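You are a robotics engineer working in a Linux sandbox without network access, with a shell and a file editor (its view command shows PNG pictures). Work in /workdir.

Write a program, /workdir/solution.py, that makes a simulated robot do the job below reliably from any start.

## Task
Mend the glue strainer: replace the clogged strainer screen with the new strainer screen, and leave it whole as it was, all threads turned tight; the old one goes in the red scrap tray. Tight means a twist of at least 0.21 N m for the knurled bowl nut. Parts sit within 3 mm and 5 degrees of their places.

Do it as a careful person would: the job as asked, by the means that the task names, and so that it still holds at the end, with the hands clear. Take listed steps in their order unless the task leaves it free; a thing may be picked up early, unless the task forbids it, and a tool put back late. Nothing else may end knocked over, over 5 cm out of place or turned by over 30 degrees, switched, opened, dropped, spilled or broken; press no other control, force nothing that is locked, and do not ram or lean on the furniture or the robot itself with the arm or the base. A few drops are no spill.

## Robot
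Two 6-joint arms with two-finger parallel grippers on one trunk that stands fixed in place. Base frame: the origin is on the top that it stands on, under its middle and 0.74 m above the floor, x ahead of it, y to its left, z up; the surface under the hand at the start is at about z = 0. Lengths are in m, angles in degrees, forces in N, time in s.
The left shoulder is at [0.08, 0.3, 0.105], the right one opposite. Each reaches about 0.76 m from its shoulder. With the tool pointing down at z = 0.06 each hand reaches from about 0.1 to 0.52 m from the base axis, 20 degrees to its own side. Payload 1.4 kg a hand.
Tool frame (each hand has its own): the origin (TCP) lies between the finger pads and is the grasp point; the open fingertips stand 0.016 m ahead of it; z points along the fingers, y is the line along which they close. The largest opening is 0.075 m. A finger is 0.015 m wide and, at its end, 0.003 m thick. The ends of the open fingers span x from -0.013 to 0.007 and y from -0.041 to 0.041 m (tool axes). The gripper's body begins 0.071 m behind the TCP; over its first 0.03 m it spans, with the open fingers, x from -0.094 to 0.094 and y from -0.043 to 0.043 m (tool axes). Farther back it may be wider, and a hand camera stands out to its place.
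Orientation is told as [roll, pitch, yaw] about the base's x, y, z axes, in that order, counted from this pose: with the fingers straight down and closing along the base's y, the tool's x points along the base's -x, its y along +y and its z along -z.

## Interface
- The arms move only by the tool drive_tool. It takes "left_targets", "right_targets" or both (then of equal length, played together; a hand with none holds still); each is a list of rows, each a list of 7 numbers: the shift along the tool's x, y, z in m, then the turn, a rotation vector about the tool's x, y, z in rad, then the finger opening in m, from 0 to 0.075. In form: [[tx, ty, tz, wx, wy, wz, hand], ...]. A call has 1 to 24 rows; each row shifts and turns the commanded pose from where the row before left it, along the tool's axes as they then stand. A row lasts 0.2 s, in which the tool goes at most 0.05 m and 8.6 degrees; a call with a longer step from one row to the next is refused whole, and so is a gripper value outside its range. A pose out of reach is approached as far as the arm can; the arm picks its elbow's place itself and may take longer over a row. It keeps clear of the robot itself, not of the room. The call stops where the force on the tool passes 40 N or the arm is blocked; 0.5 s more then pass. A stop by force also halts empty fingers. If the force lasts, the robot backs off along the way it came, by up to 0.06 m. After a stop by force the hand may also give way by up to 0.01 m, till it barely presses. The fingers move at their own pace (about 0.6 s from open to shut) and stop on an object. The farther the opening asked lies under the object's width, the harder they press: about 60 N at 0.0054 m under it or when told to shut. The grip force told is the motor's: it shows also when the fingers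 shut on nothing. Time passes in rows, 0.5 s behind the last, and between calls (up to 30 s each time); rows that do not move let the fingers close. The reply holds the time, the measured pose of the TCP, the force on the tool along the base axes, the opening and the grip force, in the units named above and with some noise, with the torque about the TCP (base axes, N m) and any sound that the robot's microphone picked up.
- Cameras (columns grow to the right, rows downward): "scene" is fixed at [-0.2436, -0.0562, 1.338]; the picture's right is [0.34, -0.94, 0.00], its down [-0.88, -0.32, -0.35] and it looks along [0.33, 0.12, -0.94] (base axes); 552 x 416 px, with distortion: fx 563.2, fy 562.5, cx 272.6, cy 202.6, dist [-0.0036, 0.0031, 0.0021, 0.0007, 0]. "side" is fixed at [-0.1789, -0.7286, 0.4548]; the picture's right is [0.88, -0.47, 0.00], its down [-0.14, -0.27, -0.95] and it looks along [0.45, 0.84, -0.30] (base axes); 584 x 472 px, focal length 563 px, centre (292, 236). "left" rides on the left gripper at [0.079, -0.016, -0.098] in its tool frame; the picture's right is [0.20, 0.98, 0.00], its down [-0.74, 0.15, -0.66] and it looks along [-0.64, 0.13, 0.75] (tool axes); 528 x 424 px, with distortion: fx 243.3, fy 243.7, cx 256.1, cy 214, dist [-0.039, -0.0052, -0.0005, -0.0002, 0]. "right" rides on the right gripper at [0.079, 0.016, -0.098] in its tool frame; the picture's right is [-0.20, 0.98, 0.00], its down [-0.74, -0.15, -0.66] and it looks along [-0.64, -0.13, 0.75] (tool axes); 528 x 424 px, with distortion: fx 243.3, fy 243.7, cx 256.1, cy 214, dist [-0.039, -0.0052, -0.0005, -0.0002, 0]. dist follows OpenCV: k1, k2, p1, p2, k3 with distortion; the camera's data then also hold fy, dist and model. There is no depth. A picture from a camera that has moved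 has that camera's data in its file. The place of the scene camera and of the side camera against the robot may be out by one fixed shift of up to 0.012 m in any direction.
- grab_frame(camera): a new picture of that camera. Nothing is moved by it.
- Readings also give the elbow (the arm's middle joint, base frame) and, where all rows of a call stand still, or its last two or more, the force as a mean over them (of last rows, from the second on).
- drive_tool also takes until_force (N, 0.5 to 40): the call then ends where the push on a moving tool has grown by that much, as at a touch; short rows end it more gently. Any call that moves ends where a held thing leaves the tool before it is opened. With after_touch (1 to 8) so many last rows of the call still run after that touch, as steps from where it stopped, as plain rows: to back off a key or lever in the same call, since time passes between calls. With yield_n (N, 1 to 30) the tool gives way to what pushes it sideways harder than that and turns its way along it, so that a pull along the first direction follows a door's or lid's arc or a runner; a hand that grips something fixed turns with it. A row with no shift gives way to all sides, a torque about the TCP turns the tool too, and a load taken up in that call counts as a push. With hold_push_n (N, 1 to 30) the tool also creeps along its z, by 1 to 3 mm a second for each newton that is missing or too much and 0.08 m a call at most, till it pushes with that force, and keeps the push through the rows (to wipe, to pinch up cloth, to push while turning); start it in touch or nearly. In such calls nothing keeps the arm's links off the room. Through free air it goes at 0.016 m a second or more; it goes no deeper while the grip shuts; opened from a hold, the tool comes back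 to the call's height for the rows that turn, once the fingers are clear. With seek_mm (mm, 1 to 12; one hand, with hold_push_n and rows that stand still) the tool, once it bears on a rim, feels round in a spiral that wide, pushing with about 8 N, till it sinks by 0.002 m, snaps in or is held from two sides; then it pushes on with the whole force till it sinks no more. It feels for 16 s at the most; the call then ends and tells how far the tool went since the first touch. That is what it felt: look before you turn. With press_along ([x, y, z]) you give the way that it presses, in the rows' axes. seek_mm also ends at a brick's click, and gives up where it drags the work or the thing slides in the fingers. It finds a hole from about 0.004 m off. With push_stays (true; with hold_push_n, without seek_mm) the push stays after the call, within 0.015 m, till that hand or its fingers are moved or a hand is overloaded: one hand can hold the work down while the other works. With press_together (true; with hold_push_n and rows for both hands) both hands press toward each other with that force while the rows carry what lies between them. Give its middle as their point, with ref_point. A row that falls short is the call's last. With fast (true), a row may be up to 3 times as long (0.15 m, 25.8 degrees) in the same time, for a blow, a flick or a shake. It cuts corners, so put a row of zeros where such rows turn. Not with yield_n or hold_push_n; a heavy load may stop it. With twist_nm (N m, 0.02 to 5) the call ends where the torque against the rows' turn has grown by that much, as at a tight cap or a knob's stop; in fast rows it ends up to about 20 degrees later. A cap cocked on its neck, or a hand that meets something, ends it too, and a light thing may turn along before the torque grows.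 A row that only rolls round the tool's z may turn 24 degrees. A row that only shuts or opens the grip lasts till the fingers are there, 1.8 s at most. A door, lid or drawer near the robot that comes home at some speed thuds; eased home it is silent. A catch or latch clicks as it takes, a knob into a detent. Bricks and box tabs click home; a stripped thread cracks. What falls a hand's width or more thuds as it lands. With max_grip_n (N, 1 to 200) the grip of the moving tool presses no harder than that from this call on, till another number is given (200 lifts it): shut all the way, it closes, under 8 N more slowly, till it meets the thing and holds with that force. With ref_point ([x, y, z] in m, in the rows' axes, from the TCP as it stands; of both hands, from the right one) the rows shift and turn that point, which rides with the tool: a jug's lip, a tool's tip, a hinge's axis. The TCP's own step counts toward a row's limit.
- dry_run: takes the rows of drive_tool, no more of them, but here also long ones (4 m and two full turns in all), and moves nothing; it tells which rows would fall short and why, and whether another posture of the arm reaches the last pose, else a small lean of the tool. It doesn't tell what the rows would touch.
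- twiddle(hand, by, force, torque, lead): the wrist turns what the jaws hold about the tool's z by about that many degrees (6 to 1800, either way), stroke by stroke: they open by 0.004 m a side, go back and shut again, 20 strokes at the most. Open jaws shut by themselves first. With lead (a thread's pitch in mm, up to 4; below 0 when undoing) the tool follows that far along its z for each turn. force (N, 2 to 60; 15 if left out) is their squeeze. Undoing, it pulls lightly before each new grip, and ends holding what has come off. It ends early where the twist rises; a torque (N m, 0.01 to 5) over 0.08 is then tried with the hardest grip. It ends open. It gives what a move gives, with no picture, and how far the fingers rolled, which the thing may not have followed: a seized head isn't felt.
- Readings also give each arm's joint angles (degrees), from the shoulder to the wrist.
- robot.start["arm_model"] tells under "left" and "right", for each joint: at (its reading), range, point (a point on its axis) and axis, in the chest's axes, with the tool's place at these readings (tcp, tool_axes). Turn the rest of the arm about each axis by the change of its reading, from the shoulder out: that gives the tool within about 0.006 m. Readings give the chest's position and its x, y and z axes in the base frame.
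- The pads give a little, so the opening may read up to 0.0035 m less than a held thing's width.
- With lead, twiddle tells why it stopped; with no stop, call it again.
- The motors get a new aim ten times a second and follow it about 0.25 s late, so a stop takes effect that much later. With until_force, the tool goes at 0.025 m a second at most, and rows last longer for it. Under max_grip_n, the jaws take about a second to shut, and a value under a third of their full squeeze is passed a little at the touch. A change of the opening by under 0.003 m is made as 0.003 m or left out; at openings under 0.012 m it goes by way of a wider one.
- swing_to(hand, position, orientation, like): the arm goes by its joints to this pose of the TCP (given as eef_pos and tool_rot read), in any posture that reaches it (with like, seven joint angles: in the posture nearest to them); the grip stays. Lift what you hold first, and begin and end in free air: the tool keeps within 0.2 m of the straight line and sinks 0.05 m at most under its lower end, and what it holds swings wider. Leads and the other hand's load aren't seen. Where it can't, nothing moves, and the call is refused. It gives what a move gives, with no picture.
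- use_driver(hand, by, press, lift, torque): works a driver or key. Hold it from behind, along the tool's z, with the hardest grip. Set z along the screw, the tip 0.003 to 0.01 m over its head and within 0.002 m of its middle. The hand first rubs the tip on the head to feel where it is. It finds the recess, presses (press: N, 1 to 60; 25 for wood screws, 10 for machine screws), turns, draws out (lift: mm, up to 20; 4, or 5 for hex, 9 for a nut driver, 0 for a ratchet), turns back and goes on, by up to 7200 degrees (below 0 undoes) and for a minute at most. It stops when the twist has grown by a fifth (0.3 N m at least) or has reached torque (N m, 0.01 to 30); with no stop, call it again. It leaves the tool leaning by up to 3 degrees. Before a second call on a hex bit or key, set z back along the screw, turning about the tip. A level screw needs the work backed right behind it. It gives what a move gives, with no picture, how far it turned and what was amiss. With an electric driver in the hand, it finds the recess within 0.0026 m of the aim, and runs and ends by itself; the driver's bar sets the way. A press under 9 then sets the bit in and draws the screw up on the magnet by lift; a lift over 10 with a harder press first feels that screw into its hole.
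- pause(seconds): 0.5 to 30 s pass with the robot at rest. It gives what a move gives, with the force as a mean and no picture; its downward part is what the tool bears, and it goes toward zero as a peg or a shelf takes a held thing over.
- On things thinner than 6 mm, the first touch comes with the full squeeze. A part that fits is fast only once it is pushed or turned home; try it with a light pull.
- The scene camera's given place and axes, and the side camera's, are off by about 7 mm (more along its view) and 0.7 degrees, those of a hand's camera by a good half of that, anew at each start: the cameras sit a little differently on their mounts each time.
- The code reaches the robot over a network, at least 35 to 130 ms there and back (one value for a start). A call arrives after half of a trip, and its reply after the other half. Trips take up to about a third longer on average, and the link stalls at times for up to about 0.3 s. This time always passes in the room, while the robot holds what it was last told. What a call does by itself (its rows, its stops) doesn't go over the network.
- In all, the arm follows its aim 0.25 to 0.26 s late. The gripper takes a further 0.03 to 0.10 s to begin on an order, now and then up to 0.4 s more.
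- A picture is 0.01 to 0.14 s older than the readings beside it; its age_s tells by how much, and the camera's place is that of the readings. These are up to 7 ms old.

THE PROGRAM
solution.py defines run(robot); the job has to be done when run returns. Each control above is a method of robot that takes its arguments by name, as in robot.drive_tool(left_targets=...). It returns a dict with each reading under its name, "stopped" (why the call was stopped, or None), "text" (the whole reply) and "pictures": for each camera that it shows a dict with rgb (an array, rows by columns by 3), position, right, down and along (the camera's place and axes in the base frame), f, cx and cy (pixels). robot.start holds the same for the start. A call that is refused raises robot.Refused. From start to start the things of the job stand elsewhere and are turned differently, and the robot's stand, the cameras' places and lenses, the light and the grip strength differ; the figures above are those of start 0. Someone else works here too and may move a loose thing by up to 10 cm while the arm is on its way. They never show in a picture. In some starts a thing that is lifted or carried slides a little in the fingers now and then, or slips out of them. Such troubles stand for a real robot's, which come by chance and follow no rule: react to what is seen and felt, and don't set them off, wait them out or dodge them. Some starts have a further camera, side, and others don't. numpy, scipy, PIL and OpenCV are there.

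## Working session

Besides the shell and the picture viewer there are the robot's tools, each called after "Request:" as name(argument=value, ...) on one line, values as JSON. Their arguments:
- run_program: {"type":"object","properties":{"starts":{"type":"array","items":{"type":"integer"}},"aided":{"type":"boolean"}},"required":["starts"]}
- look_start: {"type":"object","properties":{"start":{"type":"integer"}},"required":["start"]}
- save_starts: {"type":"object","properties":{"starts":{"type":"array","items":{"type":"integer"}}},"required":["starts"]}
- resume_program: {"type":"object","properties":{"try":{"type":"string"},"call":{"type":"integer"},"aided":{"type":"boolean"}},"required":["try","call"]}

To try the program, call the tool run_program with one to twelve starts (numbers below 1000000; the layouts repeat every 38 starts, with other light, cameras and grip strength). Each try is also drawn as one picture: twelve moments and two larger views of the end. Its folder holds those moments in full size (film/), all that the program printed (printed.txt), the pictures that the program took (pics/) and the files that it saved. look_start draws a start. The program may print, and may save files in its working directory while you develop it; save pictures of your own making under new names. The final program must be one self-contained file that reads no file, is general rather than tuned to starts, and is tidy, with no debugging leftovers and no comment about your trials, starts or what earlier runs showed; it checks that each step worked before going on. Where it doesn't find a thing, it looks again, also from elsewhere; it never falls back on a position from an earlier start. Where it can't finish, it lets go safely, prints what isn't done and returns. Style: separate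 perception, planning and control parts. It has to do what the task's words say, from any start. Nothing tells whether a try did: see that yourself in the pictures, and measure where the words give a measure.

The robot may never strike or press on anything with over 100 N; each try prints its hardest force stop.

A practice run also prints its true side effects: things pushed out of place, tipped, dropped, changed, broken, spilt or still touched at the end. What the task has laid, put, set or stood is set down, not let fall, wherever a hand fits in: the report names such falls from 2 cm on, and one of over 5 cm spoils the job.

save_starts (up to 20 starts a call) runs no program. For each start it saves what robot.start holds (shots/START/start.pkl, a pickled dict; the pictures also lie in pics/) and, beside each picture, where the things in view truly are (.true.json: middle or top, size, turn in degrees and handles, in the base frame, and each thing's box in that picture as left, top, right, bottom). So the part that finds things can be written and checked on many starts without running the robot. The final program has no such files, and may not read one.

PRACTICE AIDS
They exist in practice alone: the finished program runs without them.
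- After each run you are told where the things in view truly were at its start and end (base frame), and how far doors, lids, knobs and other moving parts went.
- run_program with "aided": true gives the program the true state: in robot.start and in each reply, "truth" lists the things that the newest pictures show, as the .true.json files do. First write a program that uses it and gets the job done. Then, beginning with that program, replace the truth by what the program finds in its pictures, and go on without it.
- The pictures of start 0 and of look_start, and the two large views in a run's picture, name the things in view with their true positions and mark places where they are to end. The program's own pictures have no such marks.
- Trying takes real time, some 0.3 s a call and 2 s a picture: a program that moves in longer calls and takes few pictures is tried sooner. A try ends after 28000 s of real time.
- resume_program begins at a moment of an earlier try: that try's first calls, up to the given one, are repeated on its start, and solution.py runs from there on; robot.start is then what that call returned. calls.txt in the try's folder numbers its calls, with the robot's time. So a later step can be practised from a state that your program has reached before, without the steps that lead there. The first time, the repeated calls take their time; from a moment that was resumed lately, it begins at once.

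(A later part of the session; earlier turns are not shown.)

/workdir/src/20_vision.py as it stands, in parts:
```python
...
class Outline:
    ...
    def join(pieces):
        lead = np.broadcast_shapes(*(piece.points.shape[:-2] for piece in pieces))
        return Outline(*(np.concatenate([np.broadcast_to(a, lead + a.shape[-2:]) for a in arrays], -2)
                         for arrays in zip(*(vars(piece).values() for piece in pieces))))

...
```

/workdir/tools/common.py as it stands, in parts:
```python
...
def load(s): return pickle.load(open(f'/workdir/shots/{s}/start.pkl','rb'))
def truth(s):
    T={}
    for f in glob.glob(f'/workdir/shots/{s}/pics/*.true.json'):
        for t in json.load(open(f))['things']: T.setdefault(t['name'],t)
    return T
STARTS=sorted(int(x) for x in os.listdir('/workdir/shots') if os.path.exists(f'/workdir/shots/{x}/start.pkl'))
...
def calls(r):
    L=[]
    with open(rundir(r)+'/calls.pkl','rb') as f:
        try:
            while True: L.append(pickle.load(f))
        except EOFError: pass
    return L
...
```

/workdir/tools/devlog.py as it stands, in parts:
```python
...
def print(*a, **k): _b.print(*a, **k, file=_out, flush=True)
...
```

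```bash
cd /workdir && cat build.py tools/devlog.py tools/devhook.py tools/common.py tools/fake.py tools/ed.py tools/replay.py tools/brief.py; ls runs | tail -30; ls shots | tr '\n' ' '
```

```text
import sys,glob,re
mode=sys.argv[1]
s='\n\n\n'.join(open(f).read().strip('\n') for f in sorted(glob.glob('/workdir/src/*.py')))+'\n'
if mode=='final':
    s=re.sub(r'^ *LOG\(.*\n','',s,flags=re.M).replace('except Trouble as trouble:\n                self.recover','except Trouble:\n                self.recover')
else:
    s+=open('/workdir/tools/devlog.py').read()+open('/workdir/tools/devhook.py').read()
    for a in sys.argv[2:]:
        if ':' in a: r,n=a.split(':'); s+=f"REPLAY=({glob.glob('/workdir/runs/'+r+'*')[0]+'/calls.pkl'!r},{n})\n"
        else: s+=open(a).read()
open('/workdir/solution.py','w').write(s); compile(s,'solution.py','exec'); print(len(s.splitlines()),'lines')


import builtins as _b, pickle as _pk
_out = open('out.txt', 'w')
def print(*a, **k): _b.print(*a, **k, file=_out, flush=True)
class _Rec:
    """Logs every call; can replay the first calls of an earlier log."""
    def __init__(s, robot, replay=None):
        s._r = robot; s.Refused = robot.Refused; s.start = robot.start; s._f = open('calls.pkl', 'wb'); s._replay = []
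        if replay:
            L = []
            with open(replay[0], 'rb') as f:
                try:
                    while True: L.append(_pk.load(f))
                except EOFError: pass
            s.start = L[0][2]; s._replay = L[1:replay[1] + 1]
        s.n = 0; s.t = 0; s.truth = {}; s._note(('start', {}, s.start))
    def _note(s, e):
        _pk.dump(e, s._f); s._f.flush()
        if isinstance(e[2], dict):
            s.t = e[2].get('t', s.t)
            for t in e[2].get('truth', []): s.truth[t['name']] = t
    def __getattr__(s, name):
        def call(**kw):
            s.n += 1
            if s._replay:
                e = s._replay.pop(0); assert e[0] == name, ('replay diverged', s.n, e[0], name); r = e[2]
            else:
                try: r = getattr(s._r, name)(**kw)
                except s.Refused as x: r = str(x)
            s._note((name, kw, r))
            if isinstance(r, str): raise s.Refused(r)
            return r
        return call


import time as _time
np.set_printoptions(precision=1, suppress=True, linewidth=220)
_R = [None]; _HOOK = [None]; _T0 = _time.process_time()
_NAMES = {'nut': 'knurled bowl nut', 'collar': 'red sealing collar', 'bowl': 'clear strainer bowl', 'retainer': 'blue screen retainer',
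          'clogged screen': 'clogged strainer screen', 'new screen': 'new strainer screen', 'scrap tray': 'red scrap tray'}
def _true(name):
    t = _R[0].truth.get(_NAMES.get(name))
    return (np.array(t['centre']) * 1e3, t['yaw'], t['tilt']) if t else None
def LOG(tag, **k):
    if _HOOK[0]: _HOOK[0](tag, k)
    r = _R[0]; out = []
    if tag == 'sight':
        b = k['best']
        if b.frame is None: return
        out = [k['thing'], 'n', k['n'], 'at', place_of(b.frame) * 1e3, 'col %.2f sight %.2f match %.2f merit %.2f' % (b.colour, b.in_sight, b.matched, b.merit())]
    elif tag == 'strainer':
        f = k['fit']; tip = lambda F: carry(F, np.array([[0, 0, .14]]))[0]
        out = ['sight %.2f match %.2f' % (f.in_sight, f.matched), 'tip', (tip(f.frame) - tip(k['expected'])) * 1e3]
    elif tag == 'DROP':
        out = [k['part'].name, 'tool', place_of(k['arm'].tool()) * 1e3]
        for wait in (0, 1.0, 3.0):
            if wait: r.pause(seconds=wait)
            r.truth.pop(_NAMES[k['part'].name], None)
            for cam in [c for c in ('scene', 'side') if c in r.start['pictures']]: r.grab_frame(camera=cam)
            out += ['|', _true(k['part'].name)]
    elif tag == 'travel': out = [k['arm'].side, len(k['route']), k['route'][-1] / DEG]
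    else:
        for n, v in k.items():
            if n == 'arm':
                out += ['tool', place_of(v.tool()) * 1e3, 'lag', step_between(v.aim, v.chain.forward(v.read))[[0, 1, 2, 5]] / [MM, MM, MM, DEG], 'F', v.value('force'), 'M', np.round(v.value('torque'), 2).tolist(), 'op', v.opening()]
                if v.load is not None:
                    F = v.load_frame(); out += ['| load', carry(F, np.array([[0, 0, v.load.height / 2]]))[0] * 1e3, 'tilt', F[:2, 2] / DEG, 'true', _true(v.load.name)]
            elif n not in ('view', 'job'): out += [n, np.round(v, 4) if isinstance(v, float) else v]
    print('%3d %5.1f %3.0f %s' % (r.n, r.t, _time.process_time() - _T0, tag), *out)
_run = run
def run(robot):
    _R[0] = _Rec(robot, globals().get('REPLAY'))
    try: _run(_R[0])
    except Exception:
        import traceback; print(traceback.format_exc()); _b.print('CRASH', traceback.format_exc()[-300:])
    _b.print(open('out.txt').read().splitlines()[-1][:200], '| troubles', open('out.txt').read().count('TROUBLE'))
import pickle, json, os, glob, numpy as np, cv2
def load(s): return pickle.load(open(f'/workdir/shots/{s}/start.pkl','rb'))
def truth(s):
    T={}
    for f in glob.glob(f'/workdir/shots/{s}/pics/*.true.json'):
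        for t in json.load(open(f))['things']: T.setdefault(t['name'],t)
    return T
STARTS=sorted(int(x) for x in os.listdir('/workdir/shots') if os.path.exists(f'/workdir/shots/{x}/start.pkl'))
def save(name,rgb): cv2.imwrite('/workdir/view/'+name,np.ascontiguousarray(rgb[:,:,::-1]))
def mont(ims,cols,w=None,h=None):
    if w: ims=[cv2.resize(i,(w,h),interpolation=cv2.INTER_AREA if w<i.shape[1] else cv2.INTER_CUBIC) for i in ims]
    ims=list(ims)
    while len(ims)%cols: ims.append(np.zeros_like(ims[0]))
    return np.vstack([np.hstack(ims[i:i+cols]) for i in range(0,len(ims),cols)])
def lab(im,s,sc=0.6):
    im=np.ascontiguousarray(im).copy(); cv2.putText(im,str(s),(5,18),0,sc,(255,255,0),2); return im
def rundir(r): return (glob.glob(f"/workdir/runs/{r}")+sorted(glob.glob(f"/workdir/runs/{r}_*")))[0]
def runlog(r): return pickle.load(open(rundir(r)+"/log.pkl","rb"))
def pics(L): return [(e[1],e[2],e[3]['pictures'][e[2]],e[3]) for e in L if e[0]=='pic']
def calls(r):
    L=[]
    with open(rundir(r)+'/calls.pkl','rb') as f:
        try:
            while True: L.append(pickle.load(f))
        except EOFError: pass
    return L
def src(*names):
    g={}
    for n in names: 
        f=(glob.glob(f'/workdir/src/{n}*')+glob.glob(f'/workdir/{n}'))[0]; exec(compile(open(f).read(),f,'exec'),g)
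    return g
import sys; sys.path.insert(0,'/workdir/tools')
from common import *
from scipy.spatial.transform import Rotation
class Fake:
    class Refused(Exception): pass
    def __init__(s,n,g):
        s.g=g; s.start=load(n); s.start['truth']=list(truth(n).values()); s.r=dict(s.start); s.rows=0; s.calls=0
        s.c={h:g['Chain'](s.start,h) for h in('left','right')}; s.q={h:s.c[h].zero.copy() for h in s.c}; s.T={h:s.c[h].forward(s.q[h]) for h in s.c}
    def drive_tool(s,left_targets=None,right_targets=None,**k):
        g=s.g; s.r=dict(s.r); s.calls+=1
        for h,rows in(('left',left_targets),('right',right_targets)):
            for r in rows or []:
                assert np.linalg.norm(r[:3])<=.05 and (np.linalg.norm(r[3:6])<=.15), r
                s.T[h]=s.T[h]@g['pose'](r[:3],g['turn'](r[3:6])); s.q[h]=s.c[h].solve(s.T[h],s.q[h]); s.r[h+'_opening']=r[6]; s.rows+=1
            s.r[h+'_eef_pos']=s.T[h][:3,3]; s.r[h+'_tool_rot']=Rotation.from_matrix(s.T[h][:3,:3]@g['FINGERS_DOWN']).as_euler('xyz',degrees=True); s.r[h+'_joint angles']=np.insert(np.degrees(s.q[h]),2,0)
        return s.r
    def grab_frame(s,camera): return {'pictures':{}}
if __name__=='__main__':
    import time; os.chdir('/tmp'); 
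    for n in map(int,sys.argv[1:]):
        g=src('solution.py'); t=time.time(); f=Fake(n,g); g['run'](f); print(n,time.time()-t,f.rows,f.calls,open('out.txt').read().count('no route'))
import glob
def sub(n,a,b):
    f=glob.glob('/workdir/src/'+n+'*')[0]; s=open(f).read(); assert s.count(a)==1,(f,a[:80],s.count(a)); open(f,'w').write(s.replace(a,b))
def between(n,a,b,new):
    """Replace from the start of a up to the start of b."""
    f=glob.glob('/workdir/src/'+n+'*')[0]; s=open(f).read(); assert s.count(a)==1,(f,a[:80],s.count(a))
    i=s.index(a); j=len(s) if b is None else s.index(b,i+1); open(f,'w').write(s[:i]+new+s[j:])
"""Offline replay of a logged run with the solution it ran with (or the current src); collects hook data."""
import sys,os; sys.path.insert(0,'/workdir/tools')
from common import *
class Done(BaseException): pass
class Robot:
    class Refused(Exception): pass
    def __init__(s,L,upto): s.L=L; s.start=L[0][2]; s.n=0; s.upto=upto
    def __getattr__(s,name):
        def call(**kw):
            s.n+=1
            if s.n>=len(s.L) or s.n>s.upto: raise Done()
            e=s.L[s.n]; assert e[0]==name,(s.n,e[0],name)
            if isinstance(e[2],str): raise s.Refused(e[2])
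            return e[2]
        return call
def replay(run,hook=None,upto=10**9,code=None):
    d=rundir(run); L=calls(run); os.makedirs('/tmp/rp',exist_ok=True); os.chdir('/tmp/rp')
    import re
    text=re.sub(r'^REPLAY=.*\n','',open(code or d+'/solution.py').read(),flags=re.M)
    g={'__name__':'sol'}; import types; m=types.ModuleType('sol'); sys.modules['sol']=m; g=m.__dict__
    exec(compile(text,'solution.py','exec'),g)
    if hook: g['_HOOK'][0]=lambda tag,k: hook(g,g['_R'][0].n,tag,k)
    try: g['run'](Robot(L,upto))
    except Done: pass
    os.chdir('/workdir'); return g
"""One line per trouble of the given runs."""
import sys,glob,re
for d in sorted(glob.glob('/workdir/runs/'+sys.argv[1]+'_*'),key=lambda d:int(re.findall(r'\d+',d)[-1])):
    L=open(d+'/out.txt').read().splitlines(); step=''; print('==',d.split('/')[-1],L[-1][:150])
    for l in L:
        if ' STEP ' in l: step=l.split('STEP part')[1].replace(' goal','')
        if re.search('TROUBLE|DROP|NOTE|Error',l): print('   ',l.replace('TROUBLE what ','').replace('array','').replace('; the commanded pose is now the measured one','')[:210],'<'+step)
005_start1
006_start1
007_start1
008_start1
009_start1
010_start1
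011_start0
011_start12
011_start2
011_start22
011_start23
011_start27
011_start35
011_start6
012_start4
013_start20
013_start4
013_start5
014_start0
014_start1
014_start10
014_start11
014_start12
014_start13
014_start14
014_start2
014_start3
014_start6
014_start7
014_start9
0 1 10 11 12 13 14 15 16 17 18 19 2 20 21 22 23 24 25 26 27 28 29 3 30 31 32 33 34 35 36 37 4 5 6 7 9 
```

```bash
cd /workdir && ls runs/014_start7 runs/014_start7/pics | head -40; cat /tmp/m1.py; cat tools/vis.py
```

```text
runs/014_start7:
calls.pkl
calls.txt
film
film.png
out.txt
pics
printed.txt
solution.py

runs/014_start7/pics:
000_left.json
000_left.png
000_right.json
000_right.png
000_scene.json
000_scene.png
000_side.json
000_side.png
005_left.json
005_left.png
008_left.json
008_left.png
010_left.json
010_left.png
012_left.json
012_left.png
013_left.json
013_left.png
015_left.json
015_left.png
018_left.json
018_left.png
020_left.json
020_left.png
022_left.json
022_left.png
024_left.json
024_left.png
025_scene.json
import sys; sys.path.insert(0,'/workdir/tools')
from common import *
L=calls(sys.argv[1]); ims=[]
for n in map(int,sys.argv[2:]):
    e=L[n]; cam=e[1]['camera']; ims.append(lab(e[2]['pictures'][cam]['rgb'],n))
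save('m.png',mont(ims,3,528,424))
import sys; sys.path.insert(0,'/workdir/tools')
from common import *
def draw(view,outlines,sc=2,box=None,im=None):
    if im is None: im=cv2.resize(np.clip(view.rgb,0,255).astype(np.uint8),None,fx=sc,fy=sc,interpolation=cv2.INTER_CUBIC)
    for o in outlines:
        px=view.pixels(o.points); ok=(o.weight[:,0]>0)&(view.at(view.open,px)>0)
        for u in px[ok]: cv2.circle(im,tuple(((u+.5)*sc-.5).round().astype(int).tolist()),1 if sc>2 else 0,(0,255,0),-1)
    if box is not None:
        x0,y0,w,h=[int(b*sc) for b in box]; im=cv2.copyMakeBorder(im,900,900,900,900,0)[y0+900:y0+900+h,x0+900:x0+900+w]
    return im
```

```bash
cd /workdir && grep -v ' sight \| strainer sight' runs/014_start7/out.txt | sed -n '60,120p' | cut -c1-260
```

```text
145 277.7  12 grip part retainer side left room 0.0244 pitch 10.0 heading 1.0577
146 279.9  12 travel left 3 [ 52.1 -15.6 103.1  82.9  89.5  -0.6]
148 285.1  12 look tool [169.7 153.6 184.3] lag [ 0.3  1.4 -1.3  0.3] F [-1.5  1.6 -3.6] M [0.02, -0.04, 0.1] op 0.0568
150 287.0  12 look tool [169.5 152.7 130.9] lag [0.6 0.6 0.2 0. ] F [ 2.5 -1.2  2.1] M [-0.04, -0.06, -0.05] op 0.0568
154 292.2  12 look tool [168.2 151.4 172.5] lag [ 0.3  0.2 -1.2  0.2] F [-0.7  0.5 -1.2] M [-0.03, -0.01, 0.06] op 0.0356 | load [169.7 150.1 159.4] tilt [-0.1  0.3] true (array([169., 149., 160.]), -90.0, 0)
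154 292.2  13 travel left 3 [ 36.1   0.5 107.1  64.   85.1 -28.4]
156 296.0  13 look tool [277.6 146.8 108.6] lag [-1.2  0.2  0.1  0. ] F [-1.   0.9 -0.5] M [0.01, -0.02, 0.01] op 0.0356 | load [278.8 145.4  95.6] tilt [-0.  -0.6] true (array([279., 145.,  95.]), -102.0, 1)
158 300.4  13 down tool [279.8 146.7  19. ] lag [ 1.5 -0.2  6.5  0.4] F [ 1.2 -1.9  7.4] M [-0.05, 0.13, -0.01] op 0.0356 | load [281.1 145.1   5.9] tilt [-0.1  0.1] true (array([281., 145.,   6.]), -102.0, 0)
161 304.2  13 look tool [278.3 147.4 103.3] lag [-0.3 -0.  -3.6 -0.1] F [ 2.3 -1.1 -0.4] M [-0.01, -0.08, -0.05] op 0.0568
161 304.2  13 STEP part clogged screen goal into the tray
162 304.2  14 grip part clogged screen side left room 0.0221 pitch 20.0 heading 10.7199
163 306.3  14 travel left 3 [ 53.6 -23.2 103.5  80.4  93.3  10. ]
165 308.6  15 look tool [166.9 151.9 204.8] lag [ 1.1 -0.9 -1.9 -0.4] F [ 1.3  0.5 -1. ] M [-0.04, 0.01, 0.01] op 0.0568
167 311.4  15 look tool [166.2 152.2 102.8] lag [-0.  -0.7  0.8 -0.1] F [ 0.  -0.3  0.6] M [0.02, 0.01, 0.0] op 0.0568
171 318.5  15 look tool [167.3 153.8 205.1] lag [ 0.3  0.2 -0.9 -0. ] F [-0.8  0.2 -0.6] M [-0.02, 0.01, 0.0] op 0.0343 | load [171.6 150.5 183.5] tilt [-1.6  1.5] true (array([171., 151., 186.]), -90.0, 1)
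171 318.5  15 travel left 2 [49.9 21.1 75.5 66.2 89.7 -0. ]
173 321.9  15 look tool [305.1  -0.2 142.3] lag [-1.5  1.7 -0.5  0.4] F [-2.1  1.6 -1.2] M [0.06, -0.01, 0.04] op 0.0343 | load [308.1  -2.8 121.3] tilt [ 0.1 -0.1] true (array([310.,  -2., 119.]), -97.0, 3)
175 326.4  16 down tool [307.6  -3.4  54.3] lag [-0.  -0.3  8.8  0.1] F [ 0.3 -1.5  5.3] M [0.05, -0.01, -0.01] op 0.0343 | load [310.7  -6.4  33.4] tilt [-0.2  0.5] true (array([312.,  -5.,  32.]), -98.0, 2)
178 329.8  16 look tool [308.   -3.9 104.8] lag [ 0.1  0.4 -4.7  0.1] F [-0.2  0.7 -0.9] M [-0.01, -0.01, 0.03] op 0.0551
178 329.8  16 TROUBLE what the tray is out of reach with this grip
180 331.4  17 grip part clogged screen side left room 0.0394 pitch 20.0 heading 0.3016
181 334.4  17 travel left 2 [49.9 19.6 87.  53.8 89.7 -0.1]
183 335.4  17 look tool [309.9  -6.3 100.2] lag [-0.2 -0.3 -2.2 -0.1] F [ 1.1 -1.6  0.5] M [0.04, 0.03, 0.01] op 0.0551
185 337.3  18 look tool [309.7  -5.9  88.9] lag [ 0.4 -0.4 -1.5 -0.2] F [ 0.7 -0.4 -0.1] M [0.02, 0.03, -0.02] op 0.0551
190 345.7  18 look tool [307.8  -5.2 131.7] lag [-0.3  0.6 -4.3  0.1] F [-3.4  3.8 -3.2] M [-0.04, -0.06, 0.02] op 0.034 | load [310.2  -6.8 115.6] tilt [-0.2 -0.9] true (array([311.,  -3., 116.]), -99.0, 1)
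190 345.7  18 travel left 2 [72.8 48.1 33.5 78.7 88.8 -0.2]
192 348.5  18 look tool [ 194.2 -167.5  137.2] lag [ 0.3  0.1 -0.   0.4] F [ 0.7 -0.7  0.4] M [0.02, 0.0, 0.01] op 0.034 | load [ 194.9 -168.3  117.7] tilt [-4.   8.8] true (array([ 199., -166.,  119.]), -122.0, 1)
194 352.5  19 down tool [ 195.4 -164.5   55.8] lag [-0.5  1.   3.1  0.3] F [ 0.7 -5.8  2.8] M [0.08, 0.01, -0.01] op 0.034 | load [ 194.7 -162.4   36.4] tilt [-0.1 -0. ] true (array([ 198., -161.,   38.]), -123.0, 10)
195 353.5  19 TROUBLE what a pose is out of reach
Stopped: a pose is out of reach. Not done: clogged screen into the tray; new screen onto the stud; retainer onto the stud; bowl onto the stud; collar onto the stud; nut onto the stud
```

View /workdir/runs/014_start7/film.png

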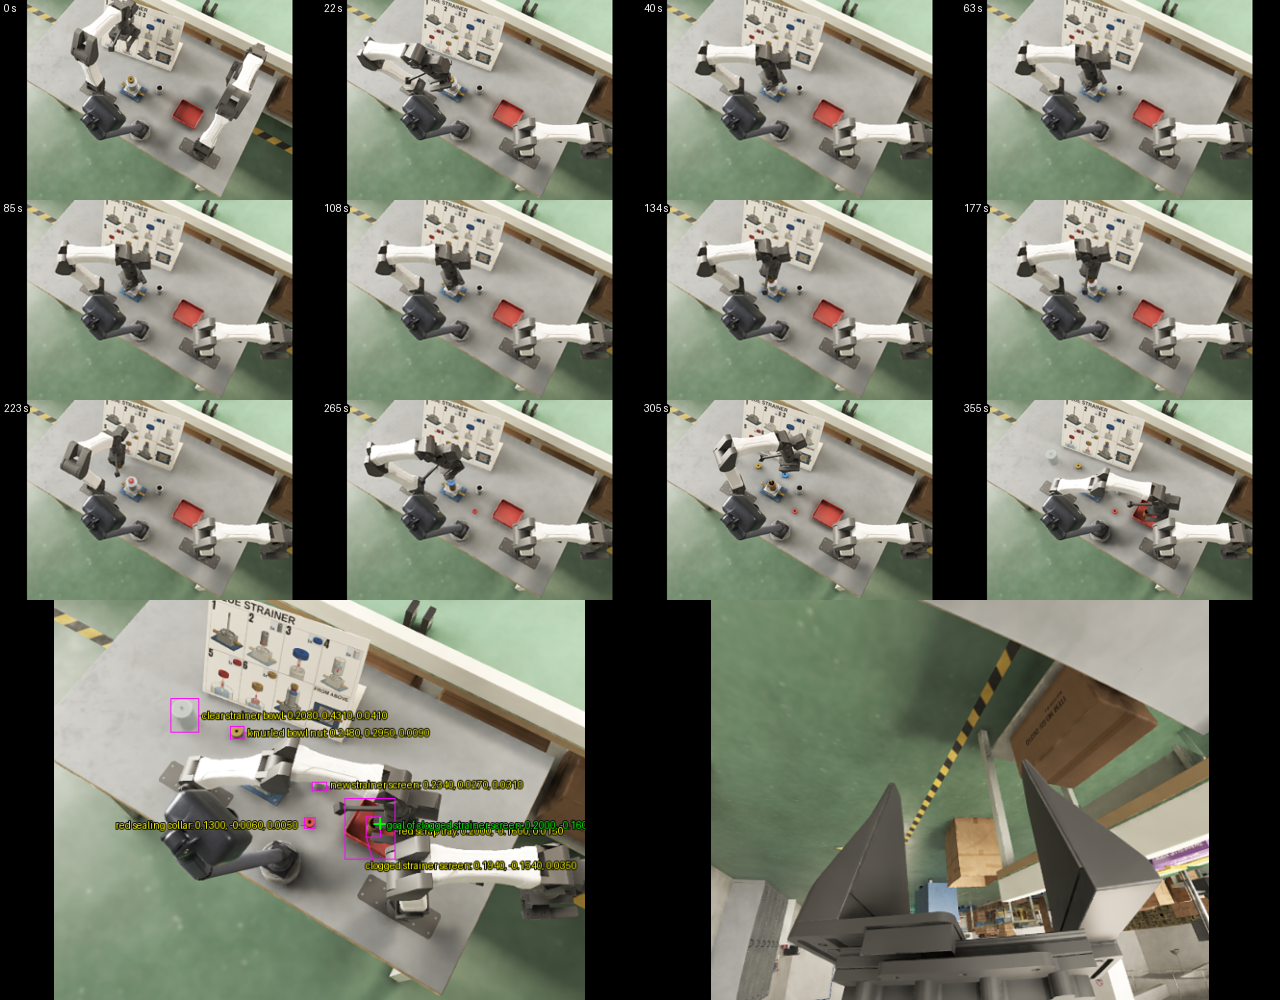

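```bash
cd /workdir && grep -A14 'STEP part new screen' runs/014_start0/out.txt | cut -c1-230; echo; tail -22 runs/014_start10/out.txt | cut -c1-260; echo; cat runs/013_start20/printed.txt | tail -5; python -c "
import sys; sys.path.insert(0,'tools')
from common import *
s=load(0); print(s['arm_model']['left'])"
```

```text
177 325.3  16 STEP part new screen goal onto the stud
178 325.3  16 sight leaflet n 1521 at [391.2  92.4   0.1] col 0.98 sight 1.00 match 0.94 merit 1.91
178 325.3  16 sight scrap tray n 1521 at [ 196.1 -158.6   -0. ] col 0.62 sight 1.00 match 0.56 merit 1.18
178 325.3  16 sight new screen n 939 at [225.7 312.3  -0. ] col 0.00 sight 0.70 match 0.37 merit 0.31
178 325.3  16 sight nut n 740 at [326.8 176.3   0. ] col 0.00 sight 0.58 match 0.11 merit 0.08
178 325.3  16 sight collar n 319 at [345.9 121.6  -0. ] col 0.00 sight 0.39 match 0.05 merit 0.03
178 325.3  17 sight bowl n 507 at [296.7 264.8   0. ] col 0.73 sight 0.73 match 0.85 merit 1.46
178 325.3  17 sight retainer n 507 at [145.9  -2.9   0. ] col 1.00 sight 1.00 match 0.97 merit 1.97
178 325.3  17 grip part new screen side left room 0.0017 pitch 15.0 heading 28.7502
178 325.3  17 TROUBLE what there is no room to take the new screen
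180 326.9  17 sight leaflet n 1521 at [391.3  92.5   0.1] col 0.97 sight 1.00 match 0.94 merit 1.91
180 326.9  17 sight scrap tray n 1521 at [ 194.8 -158.5   -0. ] col 0.57 sight 1.00 match 0.48 merit 1.05
180 326.9  17 sight scrap tray n 15264 at [ 193.4 -159.2    0. ] col 0.55 sight 1.00 match 0.46 merit 1.00
180 326.9  17 sight new screen n 939 at [227.3 314.2   0. ] col 0.00 sight 0.72 match 0.25 merit 0.21
180 326.9  17 sight nut n 740 at [323.9 183.3   0. ] col 0.00 sight 0.58 match 0.11 merit 0.08

    return put(self.at_work if self.at_work.load is part else self.take(part, goal))
  File "solution.py", line 1793, in put_on_stud
    self.screw_tight(arm, heading)
    ~~~~~~~~~~~~~~~~^^^^^^^^^^^^^^
  File "solution.py", line 1869, in screw_tight
    hindrance = self.stroke(arm, in_hand, last, first, above - 3 * MM, height() - above, twist_nm=TIGHT)
  File "solution.py", line 1808, in stroke
    return arm.sweep(tool_for(self.stud() + np.outer(height + rise * u, UP), start + (end - start) * u, in_hand),
           ~~~~~~~~~^^^^^^^^^^^^^^^^^^^^^^^^^^^^^^^^^^^^^^^^^^^^^^^^^^^^^^^^^^^^^^^^^^^^^^^^^^^^^^^^^^^^^^^^^^^^^
                     **options)
                     ^^^^^^^^^^
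  File "solution.py", line 1362, in sweep
    return self.send(nudge(self.aims_for(tools), self.lead), **options)
           ~~~~~~~~~^^^^^^^^^^^^^^^^^^^^^^^^^^^^^^^^^^^^^^^^^^^^^^^^^^^
  File "solution.py", line 1322, in send
    self.take_reading(self.robot.drive_tool(**{f"{self.side}_targets": rows}, **options))
                      ~~~~~~~~~~~~~~~~~~~~~^^^^^^^^^^^^^^^^^^^^^^^^^^^^^^^^^^^^^^^^^^^^^
  File "solution.py", line 1948, in call
    if isinstance(r, str): raise s.Refused(r)
                           ^^^^^^^^^^^^^^^^^^
Refused: row 1 steps farther than a row can; nothing moved


Stopped: the nut is not where it was. Not done: nut onto the stud | troubles 7
{'at': [0.43, 25.56, 0.01, 76.25, 79.17, 89.6, 0.37], 'range': [[-148.0, 173.0], [-88.0, 118.0], [0.0, 0.0], [2.0, 175.0], [-88.0, 88.0], [2.0, 178.0], [-118.0, 118.0]], 'point': [[0.06, 0.3, -0.0409], [0.08, 0.2998, 0.0], [0.08, 0.2998, 0.0], [0.1939, 0.299, 0.2382], [0.446, 0.2971, 0.2468], [0.4842, 0.2968, 0.1721], [0.4441, 0.2969, 0.1375]], 'axis': [[0.0, 0.0, -1.0], [0.0074, 1.0, 0.0], [0.0, 0.0, 0.0], [0.0074, 1.0, 0.0], [0.0074, 1.0, 0.0], [0.9998, -0.0074, -0.0171], [0.0171, 0.0069, 0.9998]], 'slides': [False, False, False, False, False, False, False], 'tcp': [0.3979, 0.296, 0.0073], 'tool_axes': [[-0.9999, 0.001, 0.0171], [0.0009, 1.0, -0.0069], [-0.0171, -0.0069, -0.9998]]}
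```

```bash
cd /workdir && cat runs/014_start1/out.txt | cut -c1-200; python - <<'E'
import sys; sys.path.insert(0,'tools')
from common import *
for s in STARTS:
    T=truth(s)
    f=lambda n:(' '.join('%5.0f'%(1000*v) for v in T[n]['centre'][:2])+' y%4.0f'%T[n]['yaw']) if n in T else '-'
    if s==0: print(list(T))
    print(s,'| strainer',f('knurled bowl nut'),'| screen',f('new strainer screen'),'| tray',f('red scrap tray'),'|',[ (k[:10],f(k)) for k in T if 'leaflet' in k or 'sheet' in k or 'card' in k])
E
```

```text
  0   0.0   1 sight leaflet n 121500 at [348.3 134.6  -0. ] col 1.11 sight 1.00 match 0.59 merit 1.70
  0   0.0   1 sight leaflet n 1521 at [348.6 135.1  -0.1] col 1.12 sight 1.00 match 0.57 merit 1.69
  0   0.0   2 sight strainer n 41965 at [169.6 148.6   0.1] col 0.74 sight 1.00 match 0.75 merit 1.49
  0   0.0   2 sight strainer n 1521 at [169.6 148.5   0.1] col 0.74 sight 1.00 match 0.75 merit 1.49
  0   0.0   3 sight scrap tray n 74124 at [ 189.4 -149.9   -0. ] col 0.75 sight 1.00 match 0.38 merit 1.13
  0   0.0   3 sight scrap tray n 1521 at [ 189.6 -151.    -0.1] col 0.79 sight 1.00 match 0.38 merit 1.16
  0   0.0   3 sight new screen n 13915 at [  4.5 204.2   0. ] col 0.31 sight 0.75 match 0.41 merit 0.66
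  0   0.0   4 sight new screen n 9238 at [234.9 269.2  -0.3] col 0.45 sight 0.61 match 0.91 merit 1.16
  0   0.0   4 sight new screen n 402 at [235.1 268.   -0.1] col 0.45 sight 0.60 match 0.91 merit 1.16
  0   0.0   4 travel right 2 [-60.  -14.4 104.4  70.   90.   -0. ]
  1   7.6   4 travel left 3 [ 75.  -33.8 106.1  84.2  96.8  15.3]
 11  15.3   5 strainer sight 0.83 match 0.83 tip [ 3.   5.4 -1.2]
Stopped: there is no place to look from. Not done: nut aside; collar aside; bowl aside; retainer aside; clogged screen into the tray; new screen onto the stud; retainer onto the stud; bowl onto the st
['new strainer screen', 'blue screen retainer', 'clear strainer bowl', 'red sealing collar', 'knurled bowl nut', 'clogged strainer screen', 'red scrap tray inside', 'leaflet', 'red scrap tray', 'ink cartridge']
0 | strainer   170   150 y -90 | screen   151   245 y -19 | tray   200  -160 y -90 | [('leaflet', '  486    83 y -95')]
1 | strainer   170   150 y -90 | screen   226   272 y -30 | tray   200  -160 y -90 | [('leaflet', '  437   137 y -84')]
2 | strainer   170   150 y -90 | screen     7    88 y-155 | tray   200  -160 y -90 | [('leaflet', '  454   240 y -86')]
3 | strainer   120   100 y -90 | screen    -2  -110 y -89 | tray   126   -75 y -94 | [('leaflet', '  469   133 y -67')]
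4 | strainer   170   150 y -90 | screen   111    -7 y-109 | tray   200  -160 y -90 | [('leaflet', '  448   229 y -92')]
5 | strainer   170   100 y -90 | screen    86    79 y  58 | tray   167   -95 y 148 | [('leaflet', '  442   181 y -69')]
6 | strainer   170   -50 y -90 | screen   145  -178 y-113 | tray   200  -360 y -90 | [('leaflet', '  380    24 y -69')]
7 | strainer   170   150 y -90 | screen   234    27 y-125 | tray   200  -160 y -90 | [('leaflet', '  434   258 y -82')]
9 | strainer   170   150 y -90 | screen    71   127 y -94 | tray   162   -49 y-163 | [('leaflet', '  365   278 y -91')]
10 | strainer   170   150 y -90 | screen   261   133 y   5 | tray   175   -33 y  73 | [('leaflet', '  498   162 y -89')]
11 | strainer   170   150 y -90 | screen   203    54 y 163 | tray   200  -160 y -90 | [('leaflet', '  410   151 y-105')]
12 | strainer   170    50 y -90 | screen   107   167 y-104 | tray   200   -91 y  -6 | [('leaflet', '  456    -8 y -98')]
13 | strainer   170   150 y -90 | screen   235    62 y -63 | tray   200  -160 y -90 | [('leaflet', '  473   199 y -99')]
14 | strainer   170   100 y -90 | screen   196   -37 y  -2 | tray   200  -210 y -90 | [('leaflet', '  460   122 y -78')]
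15 | strainer   170   150 y -90 | screen    72   112 y -26 | tray   163   -86 y-121 | [('leaflet', '  410    71 y -79')]
16 | strainer   170   150 y -90 | screen    97    89 y   6 | tray   200  -160 y -90 | [('leaflet', '  476   221 y -87')]
17 | strainer   170    50 y -90 | screen    79   -34 y -81 | tray   208   -93 y 144 | [('leaflet', '  473   -22 y -85')]
18 | strainer   170   150 y -90 | screen   199   -25 y-138 | tray   200  -160 y -90 | [('leaflet', '  399   176 y -77')]
19 | strainer   170   150 y -90 | screen   106    62 y  49 | tray   200  -160 y -90 | [('leaflet', '  431   200 y-102')]
20 | strainer   170   -50 y -90 | screen    99  -122 y -78 | tray   200  -360 y -90 | [('leaflet', '  359    -4 y -78')]
21 | strainer   170   150 y -90 | screen    33    94 y-179 | tray   200  -160 y -90 | [('leaflet', '  398   253 y -70')]
22 | strainer   120   100 y -90 | screen    -1  -134 y -94 | tray   135   -86 y 102 | [('leaflet', '  385    34 y -74')]
23 | strainer   170   100 y -90 | screen    30   132 y   6 | tray   157  -107 y  89 | [('leaflet', '  339   239 y -93')]
24 | strainer   170   100 y -90 | screen   116   -11 y-160 | tray   200  -210 y -90 | [('leaflet', '  451    68 y-105')]
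25 | strainer   170   150 y -90 | screen   235    96 y  87 | tray   191   -40 y-104 | [('leaflet', '  425    89 y -78')]
26 | strainer   170    50 y -90 | screen   151   132 y -47 | tray   197  -127 y  57 | [('leaflet', '  462   -80 y -78')]
27 | strainer   170   -50 y -90 | screen     4  -119 y -18 | tray   200  -360 y -90 | [('leaflet', '  454    13 y -82')]
28 | strainer   170    50 y -90 | screen   188   149 y 156 | tray   178  -116 y -44 | [('leaflet', '  477   -44 y -85')]
29 | strainer   170    50 y -90 | screen    60  -129 y 119 | tray   197  -123 y  54 | [('leaflet', '  456   104 y -90')]
30 | strainer   170   150 y -90 | screen   168    33 y 148 | tray   200  -160 y -90 | [('leaflet', '  453    99 y -77')]
31 | strainer   170   150 y -90 | screen    31  -112 y  20 | tray   171   -75 y -86 | [('leaflet', '  368   170 y -95')]
32 | strainer   170   100 y -90 | screen   218   177 y -31 | tray   200  -210 y -90 | [('leaflet', '  446    -3 y-103')]
33 | strainer   170   150 y -90 | screen   180    18 y -72 | tray   200  -160 y -90 | [('leaflet', '  420   179 y -96')]
34 | strainer   170   -50 y -90 | screen   189    47 y-144 | tray   200  -360 y -90 | [('leaflet', '  463  -120 y -82')]
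35 | strainer   120   100 y -90 | screen   209    92 y  23 | tray   135   -94 y 178 | [('leaflet', '  408    50 y -84')]
36 | strainer   170   150 y -90 | screen   222    69 y-132 | tray   200  -160 y -90 | [('leaflet', '  395   159 y -98')]
37 | strainer   170   150 y -90 | screen    33  -109 y   6 | tray   200  -160 y -90 | [('leaflet', '  400    67 y -97')]
```

```bash
cd /workdir && grep 'new screen\|STEP\| down ' runs/014_start0/out.txt | cut -c1-200 | head -40; python - <<'E'
import sys; sys.path.insert(0,'tools')
from common import *
L=calls('014_start0'); last=None
for i,e in enumerate(L):
    if isinstance(e[2],dict):
        for t in e[2].get('truth',[]):
            if t['name']=='new strainer screen' and (last is None or np.linalg.norm(np.subtract(t['centre'],last))>.002): last=t['centre']; print(i,e[2].get('t'),t)
E
python /tmp/m1.py 014_start0 178
```

```text
  0   0.0   4 sight new screen n 18468 at [150. 246.  -0.] col 0.70 sight 1.00 match 0.73 merit 1.43
  0   0.0   4 sight new screen n 507 at [150.1 246.   -0. ] col 0.70 sight 1.00 match 0.73 merit 1.43
 21  22.0   5 STEP part nut goal aside
 22  22.0   5 sight new screen n 207 at [ 68.8 143.2  -0. ] col 0.00 sight 0.86 match 0.09 merit 0.08
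102 218.3   7 sight new screen n 189 at [242.4 158.9   0.1] col -0.03 sight 1.00 match 0.12 merit 0.09
104 222.5   7 down tool [309.3 147.6  19.2] lag [0.7 0.8 4.9 0.1] F [-1.3  0.7  2.3] M [0.02, -0.09, 0.03] op 0.0304 | load [311.2 144.9   7.7] tilt [-0.1  0.1] true (array([311., 146.,   9.]), 55.0, 
107 225.9   8 sight new screen n 178 at [265.1 155.5  -0.2] col 0.00 sight 1.00 match 0.12 merit 0.12
107 225.9   8 STEP part collar goal aside
108 225.9   8 sight new screen n 507 at [150.6 246.3   0. ] col 0.70 sight 1.00 match 0.87 merit 1.57
123 246.0  10 down tool [280.5  40.8  18.2] lag [ 1.2 -0.5  8.  -0.2] F [ 0.9 -1.3  5.1] M [0.03, 0.06, -0.04] op 0.0232 | load [281.2  39.3   4.7] tilt [-0.2  0.1] true (array([281.,  40.,   5.]), -1
126 249.9  10 STEP part bowl goal aside
127 249.9  10 sight new screen n 411 at [150.3 246.6   0. ] col 0.70 sight 0.68 match 0.82 merit 1.38
139 268.8  12 sight new screen n 413 at [262.2 189.3  -0.9] col 0.17 sight 0.73 match 0.10 merit 0.25
141 273.0  12 down tool [293.6 265.5  66. ] lag [0.7 0.6 3.5 0.1] F [0.2 0.5 4.8] M [-0.07, 0.14, -0.02] op 0.0544 | load [297.4 264.9  40.2] tilt [-0.5  0.1] true (array([298., 265.,  41.]), -65.0, 0
144 276.4  12 sight new screen n 479 at [257.3 197.7  -0. ] col 0.21 sight 0.74 match 0.08 merit 0.28
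144 276.4  12 STEP part retainer goal aside
145 276.4  13 sight new screen n 507 at [149.9 246.   -0. ] col 0.70 sight 1.00 match 0.69 merit 1.39
158 297.2  15 down tool [144.6  -4.3  19.5] lag [-0.1 -1.1 10.2  0.1] F [-0.7 -1.4  6.8] M [0.04, 0.11, 0.0] op 0.0354 | load [145.6  -6.4   7.4] tilt [-0.1  0.1] true (array([147.,  -4.,   6.]), -110
161 301.0  15 STEP part clogged screen goal into the tray
162 301.0  15 sight new screen n 310 at [ 63.9 163.2   0. ] col 0.00 sight 1.00 match 0.15 merit 0.15
175 322.4  16 down tool [ 193.6 -161.4   61.6] lag [ 1.6  0.3  3.  -0. ] F [ 1.1 -3.2  1.7] M [0.13, 0.02, 0.0] op 0.0339 | load [ 195.6 -166.4   40.7] tilt [-0.1  0.5] true (array([ 200., -162.,   35
177 325.3  16 STEP part new screen goal onto the stud
178 325.3  16 sight new screen n 939 at [225.7 312.3  -0. ] col 0.00 sight 0.70 match 0.37 merit 0.31
178 325.3  17 grip part new screen side left room 0.0017 pitch 15.0 heading 28.7502
178 325.3  17 TROUBLE what there is no room to take the new screen
180 326.9  17 sight new screen n 939 at [227.3 314.2   0. ] col 0.00 sight 0.72 match 0.25 merit 0.21
180 326.9  18 grip part new screen side left room 0.0017 pitch 15.0 heading 28.7502
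180 326.9  18 TROUBLE what there is no room to take the new screen
182 328.7  18 sight new screen n 939 at [226.1 313.8  -0. ] col 0.00 sight 0.72 match 0.28 merit 0.24
182 328.7  19 grip part new screen side left room 0.0017 pitch 15.0 heading 28.7502
182 328.7  19 TROUBLE what there is no room to take the new screen
184 330.5  19 sight new screen n 938 at [223.3 313.2  -0. ] col 0.00 sight 0.71 match 0.20 merit 0.17
184 330.5  20 grip part new screen side left room 0.0017 pitch 15.0 heading 28.7502
184 330.5  20 TROUBLE what there is no room to take the new screen
186 332.2  20 sight new screen n 938 at [231.2 312.    0. ] col 0.00 sight 0.66 match 0.28 merit 0.23
186 332.2  21 grip part new screen side left room 0.0017 pitch 15.0 heading 28.7502
186 332.2  21 TROUBLE what there is no room to take the new screen
Stopped: there is no room to take the new screen. Not done: new screen onto the stud; retainer onto the stud; bowl onto the stud; collar onto the stud; nut onto the stud
0 0.0 {'name': 'new strainer screen', 'centre': [0.151, 0.245, 0.031], 'size': [0.034, 0.034, 0.062], 'yaw': -19.0, 'tilt': 0, 'foot_top_z': [0.0, 0.062]}
```

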